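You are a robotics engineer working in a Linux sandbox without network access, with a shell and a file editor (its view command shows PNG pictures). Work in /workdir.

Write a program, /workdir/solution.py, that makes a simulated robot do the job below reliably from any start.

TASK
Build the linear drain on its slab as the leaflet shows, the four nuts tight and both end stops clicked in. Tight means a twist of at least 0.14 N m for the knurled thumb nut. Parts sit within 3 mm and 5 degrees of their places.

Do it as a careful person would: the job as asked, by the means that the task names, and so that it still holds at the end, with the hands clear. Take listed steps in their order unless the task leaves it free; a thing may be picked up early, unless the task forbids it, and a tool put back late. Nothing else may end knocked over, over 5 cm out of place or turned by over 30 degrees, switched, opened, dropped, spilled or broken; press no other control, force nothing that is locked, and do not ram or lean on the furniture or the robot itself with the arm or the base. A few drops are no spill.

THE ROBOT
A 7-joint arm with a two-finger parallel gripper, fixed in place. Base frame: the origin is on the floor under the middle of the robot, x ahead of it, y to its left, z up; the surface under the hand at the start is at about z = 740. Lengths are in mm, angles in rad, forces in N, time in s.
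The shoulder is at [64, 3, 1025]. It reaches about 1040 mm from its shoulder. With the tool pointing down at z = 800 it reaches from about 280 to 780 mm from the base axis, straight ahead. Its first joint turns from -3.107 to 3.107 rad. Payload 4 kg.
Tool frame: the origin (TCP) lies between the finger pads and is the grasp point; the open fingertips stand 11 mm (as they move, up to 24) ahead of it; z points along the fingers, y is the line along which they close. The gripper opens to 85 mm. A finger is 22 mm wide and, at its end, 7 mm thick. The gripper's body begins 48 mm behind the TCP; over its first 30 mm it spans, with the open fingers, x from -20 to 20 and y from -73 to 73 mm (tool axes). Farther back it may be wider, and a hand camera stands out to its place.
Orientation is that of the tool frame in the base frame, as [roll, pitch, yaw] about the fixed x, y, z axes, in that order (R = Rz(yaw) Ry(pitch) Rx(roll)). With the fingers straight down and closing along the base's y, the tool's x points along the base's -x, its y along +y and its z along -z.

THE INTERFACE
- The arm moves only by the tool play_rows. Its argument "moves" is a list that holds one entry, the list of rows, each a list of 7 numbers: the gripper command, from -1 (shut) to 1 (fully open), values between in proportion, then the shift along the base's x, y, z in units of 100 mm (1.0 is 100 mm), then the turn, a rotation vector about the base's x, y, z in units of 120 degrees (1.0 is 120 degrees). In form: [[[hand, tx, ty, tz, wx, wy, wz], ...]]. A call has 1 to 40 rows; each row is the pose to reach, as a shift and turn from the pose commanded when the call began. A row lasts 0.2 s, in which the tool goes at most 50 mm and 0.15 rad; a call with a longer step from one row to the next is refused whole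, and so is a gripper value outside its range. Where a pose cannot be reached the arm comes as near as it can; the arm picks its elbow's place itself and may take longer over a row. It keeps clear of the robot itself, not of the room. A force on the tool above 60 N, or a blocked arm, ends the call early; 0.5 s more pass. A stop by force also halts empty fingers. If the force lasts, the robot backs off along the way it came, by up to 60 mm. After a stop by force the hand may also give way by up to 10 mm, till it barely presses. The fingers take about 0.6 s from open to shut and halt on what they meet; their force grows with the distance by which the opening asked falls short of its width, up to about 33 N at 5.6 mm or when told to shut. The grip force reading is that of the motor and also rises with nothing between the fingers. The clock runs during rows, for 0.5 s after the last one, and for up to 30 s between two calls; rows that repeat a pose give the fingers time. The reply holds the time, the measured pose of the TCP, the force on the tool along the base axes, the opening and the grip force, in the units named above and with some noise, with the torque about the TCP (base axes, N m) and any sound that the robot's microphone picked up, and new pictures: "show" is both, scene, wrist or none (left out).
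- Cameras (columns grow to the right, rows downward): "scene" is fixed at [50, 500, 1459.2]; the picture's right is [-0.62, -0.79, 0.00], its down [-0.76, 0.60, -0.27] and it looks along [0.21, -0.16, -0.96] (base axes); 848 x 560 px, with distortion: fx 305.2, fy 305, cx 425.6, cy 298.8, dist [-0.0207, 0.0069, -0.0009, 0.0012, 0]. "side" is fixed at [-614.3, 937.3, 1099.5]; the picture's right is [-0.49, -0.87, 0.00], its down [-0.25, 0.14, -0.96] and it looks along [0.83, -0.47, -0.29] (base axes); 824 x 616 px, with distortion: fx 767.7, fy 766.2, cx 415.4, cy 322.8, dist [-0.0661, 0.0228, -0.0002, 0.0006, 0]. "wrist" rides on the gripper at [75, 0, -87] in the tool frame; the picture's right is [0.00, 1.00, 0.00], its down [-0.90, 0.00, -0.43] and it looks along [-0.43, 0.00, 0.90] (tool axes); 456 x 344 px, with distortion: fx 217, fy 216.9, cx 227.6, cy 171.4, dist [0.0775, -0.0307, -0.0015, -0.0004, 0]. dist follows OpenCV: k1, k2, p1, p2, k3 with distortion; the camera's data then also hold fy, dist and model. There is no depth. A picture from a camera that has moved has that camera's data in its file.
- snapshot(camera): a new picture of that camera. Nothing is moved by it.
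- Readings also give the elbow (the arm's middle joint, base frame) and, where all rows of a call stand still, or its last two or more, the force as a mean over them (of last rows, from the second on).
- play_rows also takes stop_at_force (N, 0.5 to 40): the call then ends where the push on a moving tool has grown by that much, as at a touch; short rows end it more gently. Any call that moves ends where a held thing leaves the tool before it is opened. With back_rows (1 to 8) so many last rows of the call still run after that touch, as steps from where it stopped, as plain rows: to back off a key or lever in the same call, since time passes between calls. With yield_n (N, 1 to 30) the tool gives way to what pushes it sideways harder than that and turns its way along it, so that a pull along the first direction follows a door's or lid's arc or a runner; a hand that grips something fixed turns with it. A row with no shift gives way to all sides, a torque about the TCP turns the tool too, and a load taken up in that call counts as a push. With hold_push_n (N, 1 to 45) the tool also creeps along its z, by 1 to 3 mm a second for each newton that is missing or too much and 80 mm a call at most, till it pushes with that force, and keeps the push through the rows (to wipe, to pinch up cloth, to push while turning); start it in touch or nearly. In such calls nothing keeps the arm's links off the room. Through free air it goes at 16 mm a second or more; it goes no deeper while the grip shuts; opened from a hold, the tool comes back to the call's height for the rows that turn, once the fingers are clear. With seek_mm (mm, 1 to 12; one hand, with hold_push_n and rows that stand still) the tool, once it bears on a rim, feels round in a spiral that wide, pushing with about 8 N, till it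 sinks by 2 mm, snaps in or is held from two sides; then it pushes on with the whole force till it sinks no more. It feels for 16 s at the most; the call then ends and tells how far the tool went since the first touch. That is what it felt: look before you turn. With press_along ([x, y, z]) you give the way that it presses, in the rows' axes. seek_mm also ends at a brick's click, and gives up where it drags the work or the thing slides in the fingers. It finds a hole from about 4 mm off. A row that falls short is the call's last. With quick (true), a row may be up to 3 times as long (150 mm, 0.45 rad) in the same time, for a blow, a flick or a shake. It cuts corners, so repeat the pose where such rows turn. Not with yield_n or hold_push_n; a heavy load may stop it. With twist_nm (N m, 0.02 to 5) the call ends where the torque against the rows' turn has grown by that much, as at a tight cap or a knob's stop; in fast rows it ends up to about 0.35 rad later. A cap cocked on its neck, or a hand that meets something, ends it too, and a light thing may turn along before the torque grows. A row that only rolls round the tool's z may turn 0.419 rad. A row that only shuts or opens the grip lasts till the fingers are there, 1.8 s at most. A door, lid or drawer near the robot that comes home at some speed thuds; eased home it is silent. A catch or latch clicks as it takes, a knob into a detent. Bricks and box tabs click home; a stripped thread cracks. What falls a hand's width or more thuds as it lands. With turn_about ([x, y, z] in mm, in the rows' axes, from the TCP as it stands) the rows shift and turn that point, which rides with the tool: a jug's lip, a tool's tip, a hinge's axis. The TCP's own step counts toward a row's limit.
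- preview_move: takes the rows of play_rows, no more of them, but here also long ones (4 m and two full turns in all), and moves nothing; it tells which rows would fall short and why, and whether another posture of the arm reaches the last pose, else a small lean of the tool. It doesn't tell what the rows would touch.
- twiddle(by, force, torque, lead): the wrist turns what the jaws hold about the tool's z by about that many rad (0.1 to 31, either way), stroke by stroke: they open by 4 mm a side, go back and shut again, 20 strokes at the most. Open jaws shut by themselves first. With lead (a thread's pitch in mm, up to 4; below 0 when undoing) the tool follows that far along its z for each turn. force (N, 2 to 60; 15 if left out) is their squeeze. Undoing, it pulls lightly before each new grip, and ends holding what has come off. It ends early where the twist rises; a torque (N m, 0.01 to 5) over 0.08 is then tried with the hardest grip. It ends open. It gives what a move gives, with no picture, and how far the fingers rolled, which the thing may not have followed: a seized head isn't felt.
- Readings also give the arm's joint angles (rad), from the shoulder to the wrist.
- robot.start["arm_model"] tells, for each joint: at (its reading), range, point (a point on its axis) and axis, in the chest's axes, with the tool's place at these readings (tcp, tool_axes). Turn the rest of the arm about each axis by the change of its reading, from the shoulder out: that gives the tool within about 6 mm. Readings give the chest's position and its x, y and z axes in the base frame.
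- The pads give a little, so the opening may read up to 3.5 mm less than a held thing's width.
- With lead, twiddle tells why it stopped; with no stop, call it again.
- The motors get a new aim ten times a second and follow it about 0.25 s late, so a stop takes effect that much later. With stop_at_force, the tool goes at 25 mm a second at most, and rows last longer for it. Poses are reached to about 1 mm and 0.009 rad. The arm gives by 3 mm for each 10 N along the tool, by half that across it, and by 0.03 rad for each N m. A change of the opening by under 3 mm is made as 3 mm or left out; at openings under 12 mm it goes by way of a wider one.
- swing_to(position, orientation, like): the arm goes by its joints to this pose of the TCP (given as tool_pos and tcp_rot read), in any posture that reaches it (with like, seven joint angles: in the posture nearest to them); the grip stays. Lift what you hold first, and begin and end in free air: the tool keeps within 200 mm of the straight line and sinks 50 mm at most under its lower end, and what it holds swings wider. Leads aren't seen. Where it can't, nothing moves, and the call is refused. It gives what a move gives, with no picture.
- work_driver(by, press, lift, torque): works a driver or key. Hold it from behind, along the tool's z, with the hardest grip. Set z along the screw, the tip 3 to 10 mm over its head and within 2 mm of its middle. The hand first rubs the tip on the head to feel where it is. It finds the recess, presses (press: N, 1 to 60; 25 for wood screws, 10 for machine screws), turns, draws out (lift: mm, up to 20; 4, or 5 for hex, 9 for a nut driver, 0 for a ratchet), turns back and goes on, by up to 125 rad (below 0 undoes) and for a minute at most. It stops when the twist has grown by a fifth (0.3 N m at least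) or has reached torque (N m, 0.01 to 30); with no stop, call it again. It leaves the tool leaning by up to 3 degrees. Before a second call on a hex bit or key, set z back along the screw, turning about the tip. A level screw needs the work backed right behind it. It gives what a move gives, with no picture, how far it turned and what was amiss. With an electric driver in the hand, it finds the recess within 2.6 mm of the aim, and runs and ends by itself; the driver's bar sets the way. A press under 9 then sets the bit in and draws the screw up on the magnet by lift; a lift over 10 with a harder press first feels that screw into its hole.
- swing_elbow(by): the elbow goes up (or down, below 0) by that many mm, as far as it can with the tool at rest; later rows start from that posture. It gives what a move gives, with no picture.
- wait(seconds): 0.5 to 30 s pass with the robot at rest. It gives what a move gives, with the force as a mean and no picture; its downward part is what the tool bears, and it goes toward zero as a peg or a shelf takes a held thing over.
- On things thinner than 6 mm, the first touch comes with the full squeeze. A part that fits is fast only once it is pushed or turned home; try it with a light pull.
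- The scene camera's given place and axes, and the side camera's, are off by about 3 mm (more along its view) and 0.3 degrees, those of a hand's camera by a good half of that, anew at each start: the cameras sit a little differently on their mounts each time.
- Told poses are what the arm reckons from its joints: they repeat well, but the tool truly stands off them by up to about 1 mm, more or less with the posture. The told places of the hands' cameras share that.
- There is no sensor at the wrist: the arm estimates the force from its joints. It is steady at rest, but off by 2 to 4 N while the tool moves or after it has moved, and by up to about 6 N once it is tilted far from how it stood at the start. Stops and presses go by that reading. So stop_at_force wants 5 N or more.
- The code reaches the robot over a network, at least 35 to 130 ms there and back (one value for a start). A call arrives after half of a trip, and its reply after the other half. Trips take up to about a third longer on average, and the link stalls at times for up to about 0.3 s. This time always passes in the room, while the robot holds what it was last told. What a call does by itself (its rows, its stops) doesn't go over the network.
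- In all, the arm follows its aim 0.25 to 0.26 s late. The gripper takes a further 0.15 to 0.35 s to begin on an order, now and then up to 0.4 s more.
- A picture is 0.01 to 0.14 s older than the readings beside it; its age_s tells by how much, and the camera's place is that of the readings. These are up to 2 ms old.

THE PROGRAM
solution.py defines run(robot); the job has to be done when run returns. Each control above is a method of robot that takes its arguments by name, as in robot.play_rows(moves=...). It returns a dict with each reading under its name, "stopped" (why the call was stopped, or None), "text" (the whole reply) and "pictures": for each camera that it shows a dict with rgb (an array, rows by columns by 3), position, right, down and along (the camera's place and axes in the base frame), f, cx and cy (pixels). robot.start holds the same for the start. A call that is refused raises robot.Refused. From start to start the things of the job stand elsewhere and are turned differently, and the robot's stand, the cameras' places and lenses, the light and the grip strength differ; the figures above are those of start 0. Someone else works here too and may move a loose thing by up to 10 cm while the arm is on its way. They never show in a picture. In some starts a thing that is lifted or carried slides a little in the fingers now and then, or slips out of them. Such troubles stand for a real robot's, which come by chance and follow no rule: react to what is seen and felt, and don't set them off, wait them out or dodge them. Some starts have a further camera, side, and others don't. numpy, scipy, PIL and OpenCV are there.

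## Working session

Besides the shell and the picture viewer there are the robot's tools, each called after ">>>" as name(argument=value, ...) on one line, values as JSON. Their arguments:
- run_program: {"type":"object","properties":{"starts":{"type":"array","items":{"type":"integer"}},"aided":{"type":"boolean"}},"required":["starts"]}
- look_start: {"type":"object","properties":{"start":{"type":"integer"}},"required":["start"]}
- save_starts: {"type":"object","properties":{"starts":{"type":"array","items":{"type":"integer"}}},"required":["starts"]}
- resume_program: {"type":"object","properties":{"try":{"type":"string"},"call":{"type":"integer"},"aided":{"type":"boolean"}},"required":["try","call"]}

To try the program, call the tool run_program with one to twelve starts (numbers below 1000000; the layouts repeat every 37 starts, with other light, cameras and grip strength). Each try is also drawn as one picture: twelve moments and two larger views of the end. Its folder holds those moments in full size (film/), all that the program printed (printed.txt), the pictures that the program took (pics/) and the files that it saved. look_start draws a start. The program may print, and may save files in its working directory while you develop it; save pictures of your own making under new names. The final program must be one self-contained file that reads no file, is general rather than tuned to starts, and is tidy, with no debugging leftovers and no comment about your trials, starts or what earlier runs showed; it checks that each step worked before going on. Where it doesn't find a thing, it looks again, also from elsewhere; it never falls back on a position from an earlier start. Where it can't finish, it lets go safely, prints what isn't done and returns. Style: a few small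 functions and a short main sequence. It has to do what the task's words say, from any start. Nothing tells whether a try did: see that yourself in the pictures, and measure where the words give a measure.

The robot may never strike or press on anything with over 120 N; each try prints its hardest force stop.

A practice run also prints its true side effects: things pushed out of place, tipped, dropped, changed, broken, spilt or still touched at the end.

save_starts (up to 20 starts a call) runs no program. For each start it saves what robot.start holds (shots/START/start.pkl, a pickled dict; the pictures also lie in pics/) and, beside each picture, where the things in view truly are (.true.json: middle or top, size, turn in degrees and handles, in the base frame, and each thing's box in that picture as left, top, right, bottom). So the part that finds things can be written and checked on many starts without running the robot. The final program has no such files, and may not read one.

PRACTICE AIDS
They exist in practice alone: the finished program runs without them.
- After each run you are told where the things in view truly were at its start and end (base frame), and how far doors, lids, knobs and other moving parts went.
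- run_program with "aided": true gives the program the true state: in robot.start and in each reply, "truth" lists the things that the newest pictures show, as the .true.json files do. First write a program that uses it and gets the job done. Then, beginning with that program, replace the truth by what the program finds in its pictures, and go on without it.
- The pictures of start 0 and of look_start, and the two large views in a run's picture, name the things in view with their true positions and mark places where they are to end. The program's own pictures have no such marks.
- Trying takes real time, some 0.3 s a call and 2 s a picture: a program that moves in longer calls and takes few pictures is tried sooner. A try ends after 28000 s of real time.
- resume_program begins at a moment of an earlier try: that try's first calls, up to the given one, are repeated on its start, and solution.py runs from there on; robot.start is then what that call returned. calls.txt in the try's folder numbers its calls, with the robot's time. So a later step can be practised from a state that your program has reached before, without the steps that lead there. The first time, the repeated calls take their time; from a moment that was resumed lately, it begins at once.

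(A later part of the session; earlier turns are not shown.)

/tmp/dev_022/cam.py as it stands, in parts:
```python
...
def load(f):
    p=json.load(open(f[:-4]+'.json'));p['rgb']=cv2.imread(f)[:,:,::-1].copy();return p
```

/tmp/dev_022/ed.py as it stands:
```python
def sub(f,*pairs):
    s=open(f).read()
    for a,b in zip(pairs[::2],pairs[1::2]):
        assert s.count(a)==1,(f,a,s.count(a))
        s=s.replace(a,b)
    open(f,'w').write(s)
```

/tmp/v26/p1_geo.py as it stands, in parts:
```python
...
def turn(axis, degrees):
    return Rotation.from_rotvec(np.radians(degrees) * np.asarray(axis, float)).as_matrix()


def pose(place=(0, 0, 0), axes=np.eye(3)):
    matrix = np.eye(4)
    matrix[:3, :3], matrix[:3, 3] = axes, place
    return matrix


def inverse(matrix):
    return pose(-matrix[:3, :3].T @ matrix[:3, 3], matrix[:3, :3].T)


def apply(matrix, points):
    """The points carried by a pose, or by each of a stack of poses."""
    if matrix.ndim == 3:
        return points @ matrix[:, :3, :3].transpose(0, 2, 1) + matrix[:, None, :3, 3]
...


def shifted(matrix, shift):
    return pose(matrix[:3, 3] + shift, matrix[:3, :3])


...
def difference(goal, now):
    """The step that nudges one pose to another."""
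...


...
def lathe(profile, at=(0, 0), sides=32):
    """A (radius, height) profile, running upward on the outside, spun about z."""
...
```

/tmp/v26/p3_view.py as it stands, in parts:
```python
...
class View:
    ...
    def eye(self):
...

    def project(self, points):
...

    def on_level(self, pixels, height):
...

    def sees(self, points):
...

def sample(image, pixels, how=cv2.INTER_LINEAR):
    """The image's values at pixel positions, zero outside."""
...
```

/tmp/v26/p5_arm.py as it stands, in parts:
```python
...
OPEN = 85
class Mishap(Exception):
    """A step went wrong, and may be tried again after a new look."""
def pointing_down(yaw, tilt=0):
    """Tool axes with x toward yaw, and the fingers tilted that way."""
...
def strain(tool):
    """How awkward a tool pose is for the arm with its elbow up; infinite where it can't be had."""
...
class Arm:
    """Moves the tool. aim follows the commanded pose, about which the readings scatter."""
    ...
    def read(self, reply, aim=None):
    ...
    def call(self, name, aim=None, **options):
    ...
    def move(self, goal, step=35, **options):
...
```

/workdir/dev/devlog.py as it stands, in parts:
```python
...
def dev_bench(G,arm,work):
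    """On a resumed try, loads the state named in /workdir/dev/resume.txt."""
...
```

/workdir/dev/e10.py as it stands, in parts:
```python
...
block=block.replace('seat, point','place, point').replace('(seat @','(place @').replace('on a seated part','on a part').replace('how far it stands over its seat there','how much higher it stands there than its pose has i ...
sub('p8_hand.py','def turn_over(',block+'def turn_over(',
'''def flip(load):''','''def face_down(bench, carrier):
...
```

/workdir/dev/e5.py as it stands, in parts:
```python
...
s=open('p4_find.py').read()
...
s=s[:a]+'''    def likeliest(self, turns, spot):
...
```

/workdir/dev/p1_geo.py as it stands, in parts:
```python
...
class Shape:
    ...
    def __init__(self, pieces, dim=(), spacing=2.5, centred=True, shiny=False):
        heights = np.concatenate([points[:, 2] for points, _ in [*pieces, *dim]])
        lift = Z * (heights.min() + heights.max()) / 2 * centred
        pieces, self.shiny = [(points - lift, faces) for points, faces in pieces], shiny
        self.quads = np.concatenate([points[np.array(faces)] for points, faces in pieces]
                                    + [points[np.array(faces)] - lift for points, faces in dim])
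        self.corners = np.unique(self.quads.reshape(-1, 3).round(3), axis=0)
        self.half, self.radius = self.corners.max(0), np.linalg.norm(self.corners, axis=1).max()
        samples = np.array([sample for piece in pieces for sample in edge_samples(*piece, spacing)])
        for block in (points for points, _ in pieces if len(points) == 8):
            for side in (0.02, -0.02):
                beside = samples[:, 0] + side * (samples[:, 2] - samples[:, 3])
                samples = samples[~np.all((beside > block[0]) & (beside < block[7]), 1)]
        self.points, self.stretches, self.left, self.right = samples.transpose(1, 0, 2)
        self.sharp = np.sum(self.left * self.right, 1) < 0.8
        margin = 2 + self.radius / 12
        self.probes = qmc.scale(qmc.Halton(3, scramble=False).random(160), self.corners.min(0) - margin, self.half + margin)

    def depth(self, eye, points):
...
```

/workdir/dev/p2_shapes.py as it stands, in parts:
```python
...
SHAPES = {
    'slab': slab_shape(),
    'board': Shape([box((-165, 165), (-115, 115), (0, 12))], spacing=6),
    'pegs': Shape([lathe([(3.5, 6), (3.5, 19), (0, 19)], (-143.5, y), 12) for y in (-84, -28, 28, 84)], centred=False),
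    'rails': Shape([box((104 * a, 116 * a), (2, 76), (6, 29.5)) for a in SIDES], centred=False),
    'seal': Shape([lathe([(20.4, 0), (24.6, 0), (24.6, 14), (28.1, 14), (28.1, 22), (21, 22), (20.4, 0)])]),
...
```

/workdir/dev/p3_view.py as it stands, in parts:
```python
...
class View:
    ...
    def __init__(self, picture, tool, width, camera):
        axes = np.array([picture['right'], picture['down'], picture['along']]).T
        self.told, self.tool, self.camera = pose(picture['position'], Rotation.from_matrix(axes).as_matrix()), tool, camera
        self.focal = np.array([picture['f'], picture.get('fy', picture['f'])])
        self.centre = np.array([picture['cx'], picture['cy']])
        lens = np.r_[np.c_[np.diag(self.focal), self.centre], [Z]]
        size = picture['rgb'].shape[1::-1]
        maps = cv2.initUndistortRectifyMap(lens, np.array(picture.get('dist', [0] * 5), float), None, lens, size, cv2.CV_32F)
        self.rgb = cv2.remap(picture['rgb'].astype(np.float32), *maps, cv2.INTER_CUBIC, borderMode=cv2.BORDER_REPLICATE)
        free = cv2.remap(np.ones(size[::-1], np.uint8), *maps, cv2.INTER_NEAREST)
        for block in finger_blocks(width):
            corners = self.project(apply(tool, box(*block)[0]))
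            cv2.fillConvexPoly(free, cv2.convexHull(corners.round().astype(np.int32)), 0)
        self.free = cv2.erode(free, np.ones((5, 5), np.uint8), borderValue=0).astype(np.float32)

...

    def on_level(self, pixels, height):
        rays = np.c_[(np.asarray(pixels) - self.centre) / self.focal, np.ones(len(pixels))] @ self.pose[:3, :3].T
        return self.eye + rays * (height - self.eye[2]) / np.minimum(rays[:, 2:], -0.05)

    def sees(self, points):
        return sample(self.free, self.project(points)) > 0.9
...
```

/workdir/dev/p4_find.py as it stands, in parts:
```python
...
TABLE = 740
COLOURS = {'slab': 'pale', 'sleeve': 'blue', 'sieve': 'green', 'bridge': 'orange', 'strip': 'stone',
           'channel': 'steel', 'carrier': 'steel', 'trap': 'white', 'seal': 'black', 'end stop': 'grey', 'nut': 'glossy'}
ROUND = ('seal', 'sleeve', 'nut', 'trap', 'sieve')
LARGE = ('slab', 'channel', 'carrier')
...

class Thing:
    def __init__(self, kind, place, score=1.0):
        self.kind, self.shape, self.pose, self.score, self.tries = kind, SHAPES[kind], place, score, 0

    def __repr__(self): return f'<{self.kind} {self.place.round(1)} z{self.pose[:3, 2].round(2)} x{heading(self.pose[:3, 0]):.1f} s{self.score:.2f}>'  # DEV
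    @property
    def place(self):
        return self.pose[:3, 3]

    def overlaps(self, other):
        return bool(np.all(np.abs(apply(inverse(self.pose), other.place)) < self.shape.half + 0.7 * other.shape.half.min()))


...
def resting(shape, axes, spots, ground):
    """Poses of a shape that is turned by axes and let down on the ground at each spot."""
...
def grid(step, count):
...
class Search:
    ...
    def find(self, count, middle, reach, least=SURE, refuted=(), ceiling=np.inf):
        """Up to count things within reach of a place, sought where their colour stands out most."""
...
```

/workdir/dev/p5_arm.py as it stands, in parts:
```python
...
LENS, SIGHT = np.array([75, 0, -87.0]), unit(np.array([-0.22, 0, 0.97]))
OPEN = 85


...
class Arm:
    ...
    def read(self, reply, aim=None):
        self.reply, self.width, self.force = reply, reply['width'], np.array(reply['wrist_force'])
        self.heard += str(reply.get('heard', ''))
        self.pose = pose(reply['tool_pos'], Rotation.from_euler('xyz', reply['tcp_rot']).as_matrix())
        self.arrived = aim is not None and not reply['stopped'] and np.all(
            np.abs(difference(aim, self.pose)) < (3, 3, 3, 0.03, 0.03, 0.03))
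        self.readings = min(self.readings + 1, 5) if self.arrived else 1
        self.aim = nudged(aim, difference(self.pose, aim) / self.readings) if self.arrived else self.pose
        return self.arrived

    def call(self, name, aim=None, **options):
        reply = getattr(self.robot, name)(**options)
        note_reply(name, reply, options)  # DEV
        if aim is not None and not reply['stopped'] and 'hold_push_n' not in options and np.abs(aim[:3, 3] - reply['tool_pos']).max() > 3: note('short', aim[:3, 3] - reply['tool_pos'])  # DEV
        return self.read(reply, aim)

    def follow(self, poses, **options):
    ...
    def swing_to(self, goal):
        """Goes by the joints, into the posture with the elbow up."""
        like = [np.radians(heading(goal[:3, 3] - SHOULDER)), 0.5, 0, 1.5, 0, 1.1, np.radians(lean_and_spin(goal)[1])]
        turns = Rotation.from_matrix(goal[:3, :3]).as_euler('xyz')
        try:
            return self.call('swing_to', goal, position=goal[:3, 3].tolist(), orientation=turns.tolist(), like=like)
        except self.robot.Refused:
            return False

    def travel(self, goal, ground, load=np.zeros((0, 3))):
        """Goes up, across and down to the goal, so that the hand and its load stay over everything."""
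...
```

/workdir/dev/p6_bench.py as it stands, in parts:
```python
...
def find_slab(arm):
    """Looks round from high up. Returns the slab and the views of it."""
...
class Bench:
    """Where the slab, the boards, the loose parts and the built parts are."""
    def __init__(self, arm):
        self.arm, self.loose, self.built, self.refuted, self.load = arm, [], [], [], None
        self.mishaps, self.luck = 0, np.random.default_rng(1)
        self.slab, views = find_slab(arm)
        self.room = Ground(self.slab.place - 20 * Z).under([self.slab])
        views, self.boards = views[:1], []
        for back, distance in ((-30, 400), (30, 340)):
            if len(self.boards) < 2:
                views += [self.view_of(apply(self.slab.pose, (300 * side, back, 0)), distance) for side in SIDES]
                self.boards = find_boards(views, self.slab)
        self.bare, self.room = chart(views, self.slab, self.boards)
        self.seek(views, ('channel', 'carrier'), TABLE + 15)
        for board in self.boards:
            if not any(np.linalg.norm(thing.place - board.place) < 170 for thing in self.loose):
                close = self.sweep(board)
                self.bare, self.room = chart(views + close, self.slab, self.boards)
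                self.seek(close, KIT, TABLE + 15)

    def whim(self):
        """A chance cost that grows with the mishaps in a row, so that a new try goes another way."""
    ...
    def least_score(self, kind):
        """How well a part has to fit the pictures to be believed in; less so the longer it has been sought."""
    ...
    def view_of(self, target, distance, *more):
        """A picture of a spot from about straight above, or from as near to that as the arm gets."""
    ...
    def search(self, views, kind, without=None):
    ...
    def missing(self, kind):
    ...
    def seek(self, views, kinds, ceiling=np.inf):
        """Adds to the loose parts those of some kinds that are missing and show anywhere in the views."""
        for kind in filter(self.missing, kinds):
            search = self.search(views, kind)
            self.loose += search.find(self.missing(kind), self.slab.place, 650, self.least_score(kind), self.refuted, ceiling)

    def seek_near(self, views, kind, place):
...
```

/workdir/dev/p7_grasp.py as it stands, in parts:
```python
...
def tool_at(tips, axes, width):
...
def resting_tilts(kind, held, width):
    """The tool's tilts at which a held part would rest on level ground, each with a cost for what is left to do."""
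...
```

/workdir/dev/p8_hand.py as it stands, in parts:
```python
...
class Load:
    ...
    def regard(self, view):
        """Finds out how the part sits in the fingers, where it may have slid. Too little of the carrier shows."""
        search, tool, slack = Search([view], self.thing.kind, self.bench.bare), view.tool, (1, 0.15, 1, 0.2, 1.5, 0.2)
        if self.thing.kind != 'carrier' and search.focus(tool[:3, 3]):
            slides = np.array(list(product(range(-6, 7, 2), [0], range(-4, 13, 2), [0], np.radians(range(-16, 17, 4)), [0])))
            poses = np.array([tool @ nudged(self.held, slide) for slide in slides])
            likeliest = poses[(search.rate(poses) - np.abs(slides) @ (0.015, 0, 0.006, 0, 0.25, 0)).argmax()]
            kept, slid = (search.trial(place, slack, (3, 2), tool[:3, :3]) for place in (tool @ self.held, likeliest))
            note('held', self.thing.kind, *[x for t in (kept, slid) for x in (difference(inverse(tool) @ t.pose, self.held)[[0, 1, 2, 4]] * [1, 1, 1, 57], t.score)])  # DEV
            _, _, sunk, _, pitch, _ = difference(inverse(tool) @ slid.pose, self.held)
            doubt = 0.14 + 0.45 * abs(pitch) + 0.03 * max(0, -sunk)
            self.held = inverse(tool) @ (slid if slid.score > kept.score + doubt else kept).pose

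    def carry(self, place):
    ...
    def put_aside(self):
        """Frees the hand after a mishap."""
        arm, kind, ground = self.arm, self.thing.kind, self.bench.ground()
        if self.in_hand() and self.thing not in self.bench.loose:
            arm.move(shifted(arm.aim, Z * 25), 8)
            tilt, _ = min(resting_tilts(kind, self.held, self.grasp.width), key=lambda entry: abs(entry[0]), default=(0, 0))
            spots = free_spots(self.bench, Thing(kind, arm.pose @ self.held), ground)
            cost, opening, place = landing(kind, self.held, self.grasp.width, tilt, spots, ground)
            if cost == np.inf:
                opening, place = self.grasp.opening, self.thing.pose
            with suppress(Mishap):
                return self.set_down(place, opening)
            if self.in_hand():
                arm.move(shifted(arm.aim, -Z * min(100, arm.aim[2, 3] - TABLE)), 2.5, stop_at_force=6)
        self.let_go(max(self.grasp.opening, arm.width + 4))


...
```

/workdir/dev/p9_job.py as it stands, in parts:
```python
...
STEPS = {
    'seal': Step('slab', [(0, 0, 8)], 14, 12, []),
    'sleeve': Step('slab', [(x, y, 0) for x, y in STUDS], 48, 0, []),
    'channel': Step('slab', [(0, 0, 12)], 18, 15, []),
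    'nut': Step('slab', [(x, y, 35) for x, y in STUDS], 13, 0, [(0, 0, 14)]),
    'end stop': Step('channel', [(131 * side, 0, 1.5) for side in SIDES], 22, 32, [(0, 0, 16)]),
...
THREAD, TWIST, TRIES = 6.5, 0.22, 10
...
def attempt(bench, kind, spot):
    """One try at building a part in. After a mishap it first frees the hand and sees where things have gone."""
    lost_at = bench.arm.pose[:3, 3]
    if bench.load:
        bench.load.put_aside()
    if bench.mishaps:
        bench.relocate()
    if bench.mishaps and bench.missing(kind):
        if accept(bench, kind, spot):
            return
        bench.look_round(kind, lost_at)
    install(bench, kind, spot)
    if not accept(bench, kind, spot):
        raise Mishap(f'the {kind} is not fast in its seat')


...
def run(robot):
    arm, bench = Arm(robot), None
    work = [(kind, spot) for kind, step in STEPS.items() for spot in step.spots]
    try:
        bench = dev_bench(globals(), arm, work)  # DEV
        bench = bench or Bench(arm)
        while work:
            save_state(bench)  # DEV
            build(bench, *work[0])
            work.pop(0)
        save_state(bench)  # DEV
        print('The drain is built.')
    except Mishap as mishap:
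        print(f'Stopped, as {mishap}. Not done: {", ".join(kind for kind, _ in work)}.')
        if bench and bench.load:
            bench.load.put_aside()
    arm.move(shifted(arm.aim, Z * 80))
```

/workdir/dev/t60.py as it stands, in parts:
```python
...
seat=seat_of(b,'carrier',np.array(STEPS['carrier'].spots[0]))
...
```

```bash
cd /workdir/dev; cat > t64.py <<'E'
import glob,re,numpy as np,collections
np.set_printoptions(precision=2,suppress=True,linewidth=200)
D=collections.defaultdict(list)
for f in sorted(glob.glob('/workdir/runs/02[2346]*/log.txt')):
    L=open(f).read().split('\n');new=False;h=None
    for l in L:
        if l.startswith('building'): new=True;h=None
        if l.startswith('turning'): new=False;h=None
        m=re.match(r'held ([a-z ]+) \[(.*?)\] ([\d.]+) \[(.*?)\] ([\d.]+)',l)
        if m and new:
            new=False;k=np.array(m.group(2).split(),float);s=np.array(m.group(4).split(),float);ks,ss=float(m.group(3)),float(m.group(5))
            slid=ss>ks+.14+.45*abs(np.radians(s[3]))+.03*max(0,-s[2]);h=(m.group(1),np.r_[k,ks,slid])
        m=re.match(r'lowered \[(.*?)\]',l)
        if m and h: D[h[0]].append(np.r_[h[1],float(m.group(1).split()[2])]);h=None
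for k,A in D.items():
    A=np.array(A);print(k,len(A),'slid',int(A[:,5].sum()));A=A[A[:,5]==0]
    for lo,hi in((0,.55),(.55,.65),(.65,.75),(.75,.85),(.85,2)):
        B=A[(A[:,4]>=lo)&(A[:,4]<hi)]
        if len(B)>2: print('  ',lo,len(B),'x,z,pitch mean',B[:,[0,2,3]].mean(0),'sd',B[:,[0,2,3]].std(0),'lowered med %.1f'%np.median(B[:,6]),'corr %.2f'%np.corrcoef(B[:,2],B[:,6])[0,1], 'caught',int((B[:,6]>np.median(A[:,6])+3).sum()))
E
python3 t64.py
```

```text
seal 46 slid 0
   0 7 x,z,pitch mean [-0.29  0.02 -1.26] sd [0.88 0.71 0.43] lowered med 9.5 corr 0.59 caught 5
   0.55 19 x,z,pitch mean [-0.27 -0.6  -0.55] sd [0.82 0.78 0.71] lowered med 1.8 corr 0.07 caught 4
   0.65 15 x,z,pitch mean [-0.   -0.6  -0.21] sd [0.98 0.83 0.7 ] lowered med 1.9 corr 0.44 caught 6
   0.75 5 x,z,pitch mean [-0.27 -0.34 -0.39] sd [0.58 0.4  0.31] lowered med 0.8 corr 0.35 caught 1
sleeve 184 slid 0
   0 4 x,z,pitch mean [-0.68 -0.5   0.  ] sd [0.44 0.25 0.15] lowered med 3.2 corr 0.24 caught 2
   0.55 41 x,z,pitch mean [-0.16 -0.17  0.06] sd [0.46 0.31 0.28] lowered med 0.8 corr -0.08 caught 8
   0.65 88 x,z,pitch mean [-0.02 -0.15 -0.02] sd [0.38 0.28 0.32] lowered med 0.4 corr 0.10 caught 9
   0.75 51 x,z,pitch mean [ 0.02 -0.4   0.04] sd [0.35 0.29 0.31] lowered med 0.6 corr -0.22 caught 3
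channel 46 slid 1
   0.65 3 x,z,pitch mean [0.36 0.59 0.2 ] sd [1.25 0.98 0.39] lowered med 1.0 corr 0.63 caught 0
   0.75 32 x,z,pitch mean [-0.31 -0.55 -0.03] sd [0.97 0.59 0.43] lowered med 0.8 corr -0.31 caught 9
   0.85 10 x,z,pitch mean [ 0.13 -0.77 -0.44] sd [0.82 0.4  0.29] lowered med 1.4 corr -0.68 caught 3
nut 184 slid 0
   0 10 x,z,pitch mean [-0.25 -0.26  0.3 ] sd [0.28 0.21 0.3 ] lowered med 6.7 corr 0.61 caught 1
   0.55 25 x,z,pitch mean [-0.05 -0.08  0.22] sd [0.36 0.27 0.41] lowered med 6.5 corr -0.31 caught 5
   0.65 56 x,z,pitch mean [-0.02  0.    0.11] sd [0.45 0.3  0.35] lowered med 6.4 corr -0.11 caught 1
   0.75 48 x,z,pitch mean [ 0.   -0.06  0.26] sd [0.44 0.39 0.33] lowered med 6.3 corr -0.06 caught 2
   0.85 45 x,z,pitch mean [ 0.08 -0.23  0.27] sd [0.31 0.37 0.27] lowered med 6.5 corr 0.10 caught 2
end stop 92 slid 0
   0 19 x,z,pitch mean [ 0.02 -0.24 -0.01] sd [0.36 0.28 0.28] lowered med 19.6 corr 0.07 caught 12
   0.55 16 x,z,pitch mean [ 0.17 -0.26 -0.03] sd [0.42 0.39 0.48] lowered med 20.5 corr 0.27 caught 10
   0.65 21 x,z,pitch mean [ 0.05 -0.31 -0.1 ] sd [0.28 0.34 0.38] lowered med 0.4 corr 0.22 caught 5
   0.75 26 x,z,pitch mean [-0.01 -0.19 -0.05] sd [0.32 0.42 0.49] lowered med 1.1 corr -0.06 caught 11
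   0.85 10 x,z,pitch mean [ 0.23 -0.23  0.02] sd [0.25 0.38 0.26] lowered med 0.3 corr 0.12 caught 3
trap 45 slid 0
   0.55 19 x,z,pitch mean [ 0.07 -0.2   0.84] sd [0.51 0.49 0.39] lowered med 1.2 corr -0.23 caught 5
   0.65 22 x,z,pitch mean [-0.46  0.36  0.2 ] sd [0.38 0.41 0.57] lowered med 0.5 corr 0.21 caught 7
sieve 45 slid 0
   0 5 x,z,pitch mean [ 0.03 -0.01  0.28] sd [0.29 0.26 0.45] lowered med 0.5 corr 0.32 caught 0
   0.55 30 x,z,pitch mean [0.08 0.25 0.39] sd [0.38 0.38 0.52] lowered med -0.1 corr -0.40 caught 0
   0.65 9 x,z,pitch mean [-0.38  0.26  0.63] sd [0.31 0.23 0.74] lowered med -0.7 corr -0.34 caught 0
bridge 98 slid 5
   0 6 x,z,pitch mean [-0.59  0.12  0.58] sd [0.35 0.28 0.48] lowered med 2.6 corr -0.48 caught 3
   0.55 29 x,z,pitch mean [-0.18  0.42  0.34] sd [0.62 0.43 0.73] lowered med 0.7 corr -0.12 caught 5
   0.65 42 x,z,pitch mean [-0.4   0.47  0.08] sd [0.45 0.48 0.52] lowered med -0.1 corr -0.45 caught 0
   0.75 16 x,z,pitch mean [-0.36  0.41  0.14] sd [0.35 0.68 0.32] lowered med -0.6 corr -0.10 caught 1
carrier 12 slid 0
   0.65 4 x,z,pitch mean [ 0.01 -0.02  0.7 ] sd [0.03 1.38 0.36] lowered med 0.2 corr -0.99 caught 1
   0.75 6 x,z,pitch mean [ 0.13 -0.01  0.56] sd [0.35 2.3  0.88] lowered med -0.1 corr -0.92 caught 2
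strip 126 slid 4
   0 7 x,z,pitch mean [ 0.29 -0.42  0.19] sd [0.7  1.23 0.7 ] lowered med 1.5 corr -0.87 caught 2
   0.55 27 x,z,pitch mean [ 0.08 -0.07  0.25] sd [0.83 1.05 0.98] lowered med 1.2 corr -0.48 caught 5
   0.65 36 x,z,pitch mean [ 0.19 -0.01  0.37] sd [0.94 1.01 1.12] lowered med 0.8 corr -0.76 caught 2
   0.75 29 x,z,pitch mean [ 0.26 -0.22  1.21] sd [1.04 0.97 0.87] lowered med 1.7 corr -0.74 caught 1
   0.85 23 x,z,pitch mean [ 0.18 -0.21  1.53] sd [0.84 0.87 0.66] lowered med 1.3 corr -0.77 caught 2
```

```bash
cd /workdir/dev; python3 - <<'E'
from ed import sub
sub('p8_hand.py','''            self.held = inverse(tool) @ (slid if slid.score > kept.score + doubt else kept).pose
''','''            if slid.score > kept.score + doubt:
                self.held = inverse(tool) @ slid.pose
            elif self.thing.kind != 'strip':
                self.held = inverse(tool) @ kept.pose
''')
E
cat build.py; sed -n '1,/^class Shape/p' p1_geo.py; python3 build.py --final; awk 'length>120 {print FILENAME": "FNR": "$0}' p[0-9]_*.py | grep -v '# DEV'
```

```text
import sys,glob,re
dev='--final' not in sys.argv
files=sorted(glob.glob('/workdir/dev/p[0-9]_*.py'))+[a for a in sys.argv[1:] if a.endswith('.py')]
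out=''
for f in files:
    s=open(f).read();s=re.sub(r'^from p\d_\w+ import \*\n','',s,flags=re.M)
    if not dev: s=''.join(l for l in s.splitlines(True) if '# DEV' not in l)
    out+=s
open('/workdir/solution.py','w').write(out);compile(out,'solution.py','exec');print(out.count('\n'),'lines')
from collections import namedtuple
from contextlib import suppress
from functools import cached_property, lru_cache
from itertools import product

import cv2
import numpy as np
from scipy import ndimage
from scipy.spatial.transform import Rotation
from scipy.stats import qmc

import sys; sys.path.insert(0, '/workdir/dev'); from devlog import *  # DEV
X, Y, Z = np.eye(3)


# ---------------------------------------------------------------- geometry

def unit(v):
    return v / (np.linalg.norm(v, axis=-1, keepdims=True) + 1e-12)


def turn(axis, degrees):
    return Rotation.from_rotvec(np.radians(degrees) * np.asarray(axis, float)).as_matrix()


def pose(place=(0, 0, 0), axes=np.eye(3)):
    matrix = np.eye(4)
    matrix[:3, :3], matrix[:3, 3] = axes, place
    return matrix


def inverse(matrix):
    return pose(-matrix[:3, :3].T @ matrix[:3, 3], matrix[:3, :3].T)


def apply(matrix, points):
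    """The points carried by a pose, or by each of a stack of poses."""
    if matrix.ndim == 3:
        return points @ matrix[:, :3, :3].transpose(0, 2, 1) + matrix[:, None, :3, 3]
    return np.asarray(points, float) @ matrix[:3, :3].T + matrix[:3, 3]


def shifted(matrix, shift):
    return pose(matrix[:3, 3] + shift, matrix[:3, :3])


def nudged(matrix, step):
    """The pose shifted by step[:3] and turned by the rotation vector step[3:], in base axes."""
    return pose(matrix[:3, 3] + step[:3], Rotation.from_rotvec(step[3:]).as_matrix() @ matrix[:3, :3])


def difference(goal, now):
    """The step that nudges one pose to another."""
    return np.r_[goal[:3, 3] - now[:3, 3], Rotation.from_matrix(goal[:3, :3] @ now[:3, :3].T).as_rotvec()]


def angle(a, b):
    return np.degrees(np.arccos(np.clip(unit(a) @ unit(b), -1, 1)))


def signed_angle(a, b, axis):
    return np.degrees(np.arctan2(np.cross(a, b) @ axis, a @ b))


def wrapped(degrees, period=360):
    return (degrees + period / 2) % period - period / 2


def swing(a, b):
    """The least turn that takes one direction to another, as a rotation vector."""
    return unit(np.cross(a, b)) * np.radians(angle(a, b))


def heading(v):
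    return np.degrees(np.arctan2(v[1], v[0]))


def box(xs, ys, zs):
    corners = np.array([(x, y, z) for x in sorted(xs) for y in sorted(ys) for z in sorted(zs)], float)
    return corners, [(0, 1, 3, 2), (4, 6, 7, 5), (0, 4, 5, 1), (2, 3, 7, 6), (0, 2, 6, 4), (1, 5, 7, 3)]


def lathe(profile, at=(0, 0), sides=32):
    """A (radius, height) profile, running upward on the outside, spun about z."""
    spin = np.arange(sides) * 2 * np.pi / sides
    points = np.array([(at[0] + r * np.cos(a), at[1] + r * np.sin(a), z) for r, z in profile for a in spin])
    rings = [sides * profile.index(point) for point in profile]
    return points, [(low + k, low + (k + 1) % sides, high + (k + 1) % sides, high + k)
                    for low, high in zip(rings, rings[1:]) for k in range(sides)]


def edge_samples(points, faces, spacing):
    """Points along a mesh's creases, each with its stretch of edge and the normals on both sides."""
    quads, sides, samples = points[np.array(faces)], {}, []
    for face, normal in zip(faces, unit(np.cross(quads[:, 2] - quads[:, 0], quads[:, 3] - quads[:, 1]))):
        for a, b in zip(face, face[1:] + face[:1]):
            sides.setdefault((min(a, b), max(a, b)), []).append(normal)
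    for (a, b), pair in sides.items():
        along = points[b] - points[a]
        if len(pair) == 2 and pair[0] @ pair[1] < 0.9999 and along @ along > 1e-6:
            count = max(1, round(np.linalg.norm(along) / spacing))
            samples += [(points[a] + along * (k + 0.5) / count, along / count, *pair) for k in range(count)]
    return samples


class Shape:
1609 lines
p1_geo.py: 125:         self.probes = qmc.scale(qmc.Halton(3, scramble=False).random(160), self.corners.min(0) - margin, self.half + margin)
p2_shapes.py: 50:     'trap': Shape([lathe([(0, 0), (15.8, 0), (16.5, 2), (16.5, 17), (22.3, 17), (22.3, 27), (15, 27), (14, 24), (14, 3)])],
p3_view.py: 36:         self.told, self.tool, self.camera = pose(picture['position'], Rotation.from_matrix(axes).as_matrix()), tool, camera
p3_view.py: 41:         maps = cv2.initUndistortRectifyMap(lens, np.array(picture.get('dist', [0] * 5), float), None, lens, size, cv2.CV_32F)
p3_view.py: 125:     clear = np.maximum(peak - askew - 1, 0) * (peak >= before) * (peak > after) * (sample(view.free, lines[:, 2:-2]) > 0.5)
p4_find.py: 8:            'channel': 'steel', 'carrier': 'steel', 'trap': 'white', 'seal': 'black', 'end stop': 'grey', 'nut': 'glossy'}
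p4_find.py: 24:         return bool(np.all(np.abs(apply(inverse(self.pose), other.place)) < self.shape.half + 0.7 * other.shape.half.min()))
p4_find.py: 34:              'end stop': [turn(X, tilt) for tilt in (0, 35, -35, 90)] + [turn(Y, 90)], 'strip': [np.eye(3), turn(X, 90)]}
p4_find.py: 35:     return [turn(Z, yaw) @ face for face in faces.get(kind, [np.eye(3)]) for yaw in range(0, 180, 10 if kind in LARGE else 15)]
p4_find.py: 123:             poses = np.concatenate([resting(self.shape, axes, place[:2, 3] + grid(step, 2), self.ground) for axes in turns])
p5_arm.py: 55:     count = 1 + int(max(np.linalg.norm(shift) / 35, (np.degrees(np.linalg.norm(last_lean - lean)) + abs(last_spin - spin)) / 7))
p5_arm.py: 144:             rows = [np.r_[2 * self.opening / OPEN - 1, difference(goal, self.aim) / np.repeat([100, np.radians(120)], 3)]
p6_bench.py: 15:     for spin, tilt, height in ((0, 22, 150), (-70, -15, 120), (-130, 0, 110), (0, 0, 90), (70, -15, 120), (130, 0, 110)):
p6_bench.py: 22:     arm.camera.grey = np.median(np.concatenate([sample(view.rgb, view.project(spots[view.sees(spots)])) for view in views]), 0)
p6_bench.py: 87:     fittings = [Thing('pegs' if apply(inverse(slab.pose), board.place)[0] > 0 else 'rails', board.pose) for board in boards]
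p6_bench.py: 129:             goals.append((min(strain(goal), 99) + abs(tilt - 13) / 30 + abs(spin) / 200 + crowding / 20, shifted(goal, Z * crowding)))
p6_bench.py: 152:             self.loose += search.find(self.missing(kind), self.slab.place, 650, self.least_score(kind), self.refuted, ceiling)
p7_grasp.py: 59:     return [(abs(tilt) / 30 + rise, width, inverse(tool_at(turn(Z, yaw) @ (0, *tips) + rise * Z, pointing_down(yaw, tilt), width)))
p7_grasp.py: 94:         cost = abs(tilt) / 60 + 3 * abs(across[2]) + 2 * (width > 70) + (np.linalg.norm(middle - place[:3, 3]) / 50) ** 2
p7_grasp.py: 182:             option, alike = (cost + effort + more + bench.whim(), width, held, opening, tilt), (round(tilt), round(more), width)
p8_hand.py: 55:             slides = np.array(list(product(range(-6, 7, 2), [0], range(-4, 13, 2), [0], np.radians(range(-16, 17, 4)), [0])))
p8_hand.py: 93:             tilt, _ = min(resting_tilts(kind, self.held, self.grasp.width), key=lambda entry: abs(entry[0]), default=(0, 0))
p8_hand.py: 150:     """Lays the carrier on a free place, lifts one end till it stands on the other, and lowers that end on the far side."""
p9_job.py: 101:         view = bench.view_of(seat[:3, 3] + aside * seat[:3, 1], max(160, 1.5 * SHAPES[kind].radius) + aside, Thing(kind, seat))
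```

```bash
cd /workdir/dev; cat > e11.py <<'E'
from ed import sub
sub('p1_geo.py','from collections import namedtuple','''"""Builds the linear drain on its slab.

The hand's camera finds the slab and the parts by colour, and their edges are fitted to models of them. Each part is
turned upright if need be, set into its seat, made fast, and checked by sight and touch before the next is fetched.
Lengths are in mm, angles in degrees unless they go to or come from the robot, and a pose is a 4 x 4 matrix.
"""
from collections import namedtuple''',
'''        margin = 2 + self.radius / 12
        self.probes = qmc.scale(qmc.Halton(3, scramble=False).random(160), self.corners.min(0) - margin, self.half + margin)
''','''        margin, scatter = 2 + self.radius / 12, qmc.Halton(3, scramble=False).random(160)
        self.probes = qmc.scale(scatter, self.corners.min(0) - margin, self.half + margin)
''')
sub('p2_shapes.py','''(22.3, 27), (15, 27), (14, 24), (14, 3)])],
                  [lathe([(14, 3), (0, 3)])]),''','''(22.3, 27), (15, 27), (14, 24),
                          (14, 3)])], [lathe([(14, 3), (0, 3)])]),''')
sub('p3_view.py','''        self.told, self.tool, self.camera = pose(picture['position'], Rotation.from_matrix(axes).as_matrix()), tool, camera
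''','''        self.told = pose(picture['position'], Rotation.from_matrix(axes).as_matrix())
        self.tool, self.camera = tool, camera
''','''        size = picture['rgb'].shape[1::-1]
        maps = cv2.initUndistortRectifyMap(lens, np.array(picture.get('dist', [0] * 5), float), None, lens, size, cv2.CV_32F)
''','''        size, distortion = picture['rgb'].shape[1::-1], np.array(picture.get('dist', [0] * 5), float)
        maps = cv2.initUndistortRectifyMap(lens, distortion, None, lens, size, cv2.CV_32F)
''','''    clear = np.maximum(peak - askew - 1, 0) * (peak >= before) * (peak > after) * (sample(view.free, lines[:, 2:-2]) > 0.5)
''','''    clear = np.maximum(peak - askew - 1, 0) * (peak >= before) * (peak > after)
    clear *= sample(view.free, lines[:, 2:-2]) > 0.5
''','''    def on_level(self, pixels, height):
        rays = np.c_[(np.asarray(pixels) - self.centre) / self.focal, np.ones(len(pixels))] @ self.pose[:3, :3].T
        return self.eye + rays * (height - self.eye[2]) / np.minimum(rays[:, 2:], -0.05)

''','')
sub('p4_find.py','''COLOURS = {'slab': 'pale', 'sleeve': 'blue', 'sieve': 'green', 'bridge': 'orange', 'strip': 'stone',
           'channel': 'steel', 'carrier': 'steel',''','''COLOURS = {'slab': 'pale', 'sleeve': 'blue', 'sieve': 'green', 'bridge': 'orange', 'strip': 'stone', 'channel': 'steel',
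           'carrier': 'steel',''',
'''class Thing:
''','''class Thing:
    """Something on the bench: its pose, how well that fits the pictures, and how often it has been gone for."""

''',
'''        return bool(np.all(np.abs(apply(inverse(self.pose), other.place)) < self.shape.half + 0.7 * other.shape.half.min()))
''','''        apart = np.abs(apply(inverse(self.pose), other.place))
        return bool(np.all(apart < self.shape.half + 0.7 * other.shape.half.min()))
''',''' + [turn(Y, 90)], 'strip': [np.eye(3), turn(X, 90)]}
    return [turn(Z, yaw) @ face for face in faces.get(kind, [np.eye(3)]) for yaw in range(0, 180, 10 if kind in LARGE else 15)]
''',''' + [turn(Y, 90)],
             'strip': [np.eye(3), turn(X, 90)]}
    yaws = range(0, 180, 10 if kind in LARGE else 15)
    return [turn(Z, yaw) @ face for face in faces.get(kind, [np.eye(3)]) for yaw in yaws]
''','''            poses = np.concatenate([resting(self.shape, axes, place[:2, 3] + grid(step, 2), self.ground) for axes in turns])
''','''            spots = place[:2, 3] + grid(step, 2)
            poses = np.concatenate([resting(self.shape, axes, spots, self.ground) for axes in turns])
''')
sub('p5_arm.py','''    count = 1 + int(max(np.linalg.norm(shift) / 35, (np.degrees(np.linalg.norm(last_lean - lean)) + abs(last_spin - spin)) / 7))
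''','''    degrees = np.degrees(np.linalg.norm(last_lean - lean)) + abs(last_spin - spin)
    count = 1 + int(max(np.linalg.norm(shift) / 35, degrees / 7))
''','''            rows = [np.r_[2 * self.opening / OPEN - 1, difference(goal, self.aim) / np.repeat([100, np.radians(120)], 3)]
''','''            rows = [np.r_[2 * self.opening / OPEN - 1, difference(goal, self.aim) / ROW_UNITS]
''','''OPEN = 85
''','''OPEN, ROW_UNITS = 85, np.repeat([100, np.radians(120)], 3)
''','''        reply = getattr(self.robot, name)(**options)
''','''        try:
            reply = getattr(self.robot, name)(**options)
        except self.robot.Refused as refusal:
            raise Mishap(f'the robot refused a move ({refusal})')
''','''        try:
            return self.call('swing_to', goal, position=goal[:3, 3].tolist(), orientation=turns.tolist(), like=like)
        except self.robot.Refused:
            return False
''','''        with suppress(Mishap):
            return self.call('swing_to', goal, position=goal[:3, 3].tolist(), orientation=turns.tolist(), like=like)
        return False
''','''        self.reply, self.width, self.force = reply, reply['width'], np.array(reply['wrist_force'])
''','''        self.reply, self.width = reply, reply['width']
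''')
sub('p6_bench.py','''    for spin, tilt, height in ((0, 22, 150), (-70, -15, 120), (-130, 0, 110), (0, 0, 90), (70, -15, 120), (130, 0, 110)):
''','''    for spin, tilt, height in ((0, 22, 150), (-70, -15, 120), (-130, 0, 110),
                               (0, 0, 90), (70, -15, 120), (130, 0, 110)):
''','''    arm.camera.grey = np.median(np.concatenate([sample(view.rgb, view.project(spots[view.sees(spots)])) for view in views]), 0)
''','''    greys = [sample(view.rgb, view.project(spots[view.sees(spots)])) for view in views]
    arm.camera.grey = np.median(np.concatenate(greys), 0)
''','''    fittings = [Thing('pegs' if apply(inverse(slab.pose), board.place)[0] > 0 else 'rails', board.pose) for board in boards]
''','''    fittings = [Thing('pegs' if apply(inverse(slab.pose), board.place)[0] > 0 else 'rails', board.pose)
                for board in boards]
''','''            goals.append((min(strain(goal), 99) + abs(tilt - 13) / 30 + abs(spin) / 200 + crowding / 20, shifted(goal, Z * crowding)))
''','''            cost = min(strain(goal), 99) + abs(tilt - 13) / 30 + abs(spin) / 200 + crowding / 20
            goals.append((cost, shifted(goal, Z * crowding)))
''','''            search = self.search(views, kind)
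            self.loose += search.find(self.missing(kind), self.slab.place, 650, self.least_score(kind), self.refuted, ceiling)
''','''            search, least = self.search(views, kind), self.least_score(kind)
            self.loose += search.find(self.missing(kind), self.slab.place, 650, least, self.refuted, ceiling)
''')
sub('p7_grasp.py','''    return [(abs(tilt) / 30 + rise, width, inverse(tool_at(turn(Z, yaw) @ (0, *tips) + rise * Z, pointing_down(yaw, tilt), width)))
            for yaw, tilt, rise in product(yaws, tilts, (0, 1.5))]
''','''    for yaw, tilt, rise in product(yaws, tilts, (0, 1.5)):
        tool = tool_at(turn(Z, yaw) @ (0, *tips) + rise * Z, pointing_down(yaw, tilt), width)
        yield abs(tilt) / 30 + rise, width, inverse(tool)
''','''        cost = abs(tilt) / 60 + 3 * abs(across[2]) + 2 * (width > 70) + (np.linalg.norm(middle - place[:3, 3]) / 50) ** 2
''','''        lever = np.linalg.norm(middle - place[:3, 3])
        cost = abs(tilt) / 60 + 3 * abs(across[2]) + 2 * (width > 70) + (lever / 50) ** 2
''','''            option, alike = (cost + effort + more + bench.whim(), width, held, opening, tilt), (round(tilt), round(more), width)
''','''            option = cost + effort + more + bench.whim(), width, held, opening, tilt
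            alike = round(tilt), round(more), width
''')
sub('p8_hand.py','''            slides = np.array(list(product(range(-6, 7, 2), [0], range(-4, 13, 2), [0], np.radians(range(-16, 17, 4)), [0])))
''','''            pitches = np.radians(range(-16, 17, 4))
            slides = np.array(list(product(range(-6, 7, 2), [0], range(-4, 13, 2), [0], pitches, [0])))
''','''            tilt, _ = min(resting_tilts(kind, self.held, self.grasp.width), key=lambda entry: abs(entry[0]), default=(0, 0))
''','''            tilt = min((tilt for tilt, _ in resting_tilts(kind, self.held, self.grasp.width)), key=abs, default=0)
''','''    """Lays the carrier on a free place, lifts one end till it stands on the other, and lowers that end on the far side."""
''','''    """Lays the carrier on a free place, stands it on one end and lowers it the other way up, pivoting in the pads."""
''')
sub('p9_job.py','''        view = bench.view_of(seat[:3, 3] + aside * seat[:3, 1], max(160, 1.5 * SHAPES[kind].radius) + aside, Thing(kind, seat))
''','''        distance = max(160, 1.5 * SHAPES[kind].radius) + aside
        view = bench.view_of(seat[:3, 3] + aside * seat[:3, 1], distance, Thing(kind, seat))
''','''    arm, bench = Arm(robot), None
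    work = [(kind, spot) for kind, step in STEPS.items() for spot in step.spots]
    try:
        bench = dev_bench(globals(), arm, work)  # DEV
        bench = bench or Bench(arm)
        while work:
''','''    bench = Bench(Arm(robot))
    work = [(kind, spot) for kind, step in STEPS.items() for spot in step.spots]
    try:
        bench = dev_bench(globals(), bench.arm, work) or bench  # DEV
        if not hasattr(bench, 'slab'):  # DEV
          bench.survey()  # DEVDEDENT
        while work:
''','''        if bench and bench.load:
            bench.load.put_aside()
    arm.move(shifted(arm.aim, Z * 80))''','''        if bench.load:
            bench.load.put_aside()
    bench.arm.move(shifted(bench.arm.aim, Z * 80))''')
sub('p6_bench.py','''        self.slab, views = find_slab(arm)
        self.room''','''
    def survey(self):
        """Finds the slab, the boards beside it and the parts on and around them."""
        self.slab, views = find_slab(self.arm)
        self.room''')
sub('build.py',"    if not dev: s=","    if not dev: s=re.sub(r'  (\\S.*)  # DEVDEDENT',r'\\1',s)\n    if not dev: s=")
E
grep -n "on_level\|\.force\b" p[0-9]_*.py; python3 e11.py; python3 build.py --final; awk 'length>120' ../solution.py; tail -32 ../solution.py; python3 -m pyflakes ../solution.py 2>&1 | head; python3 build.py; python3 t60.py 2>&1 | grep -v found | cut -c1-200
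```

```text
p3_view.py:82:    def on_level(self, pixels, height):
p5_arm.py:126:        self.reply, self.width, self.force = reply, reply['width'], np.array(reply['wrist_force'])
1634 lines
            return
        bench.look_round(kind, lost_at)
    install(bench, kind, spot)
    if not accept(bench, kind, spot):
        raise Mishap(f'the {kind} is not fast in its seat')


def build(bench, kind, spot):
    """Builds one part in, trying again after mishaps."""
    bench.arm.heard = ''
    for bench.mishaps in range(TRIES):
        try:
            return attempt(bench, kind, spot)
        except Mishap as mishap:
            if bench.mishaps == TRIES - 1:
                raise


def run(robot):
    bench = Bench(Arm(robot))
    work = [(kind, spot) for kind, step in STEPS.items() for spot in step.spots]
    try:
        bench.survey()
        while work:
            build(bench, *work[0])
            work.pop(0)
        print('The drain is built.')
    except Mishap as mishap:
        print(f'Stopped, as {mishap}. Not done: {", ".join(kind for kind, _ in work)}.')
        if bench.load:
            bench.load.put_aside()
    bench.arm.move(shifted(bench.arm.aim, Z * 80))
python3.13: No module named pyflakes
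1661 lines
1.1081035137176514
3.4726489988326557 56 60 [-54.    -0.    18.58] [185.85 584.63 757.51] z[0. 0. 1.] yaw45.23 [ 0. -0. -1.] [-242.01  -54.99   -3.37]
2.6790366172790527 [<strip [577.3 357.8 759.3] z[-0.  0.  1.] x45.0 s0.99>, <strip [630.5 304.9 759.4] z[ 0. -0.  1.] x45.1 s0.94>, <strip [697.  204.8 758.9] z[ 0.17 -0.2   0.96] x117.4 s0.94>, <carr
anew <carrier [161.6 555. 757.8] z[0. -0. 1.] x75.1 s0.93> <carrier [161.3 553.9 757.7] z[-0. 0. 1.] x75.1 s0.93>
refit <carrier [161.6 555. 757.8] z[0. -0. 1.] x75.1 s0.93> [0.58 -5.36 0.01 0. 0. 2.83]
None
0.9070849418640137
3.5666821446719585 60 60 [72.    0.   18.58] [ 69.23 554.47 757.82] z[-0. -0.  1.] yaw105.09 [-0.  0. -1.] [-253.   -110.02   -2.75]
```

```bash
cd /workdir/dev; python3 - <<'E'
from ed import sub
sub('p9_job.py','''            if bench.mishaps == TRIES - 1:
                raise
''','''            if bench.mishaps == TRIES - 1:
                raise
            print(f'Trying again, as {mishap}.')
''')
E
python3 build.py
```

```text
1662 lines
```

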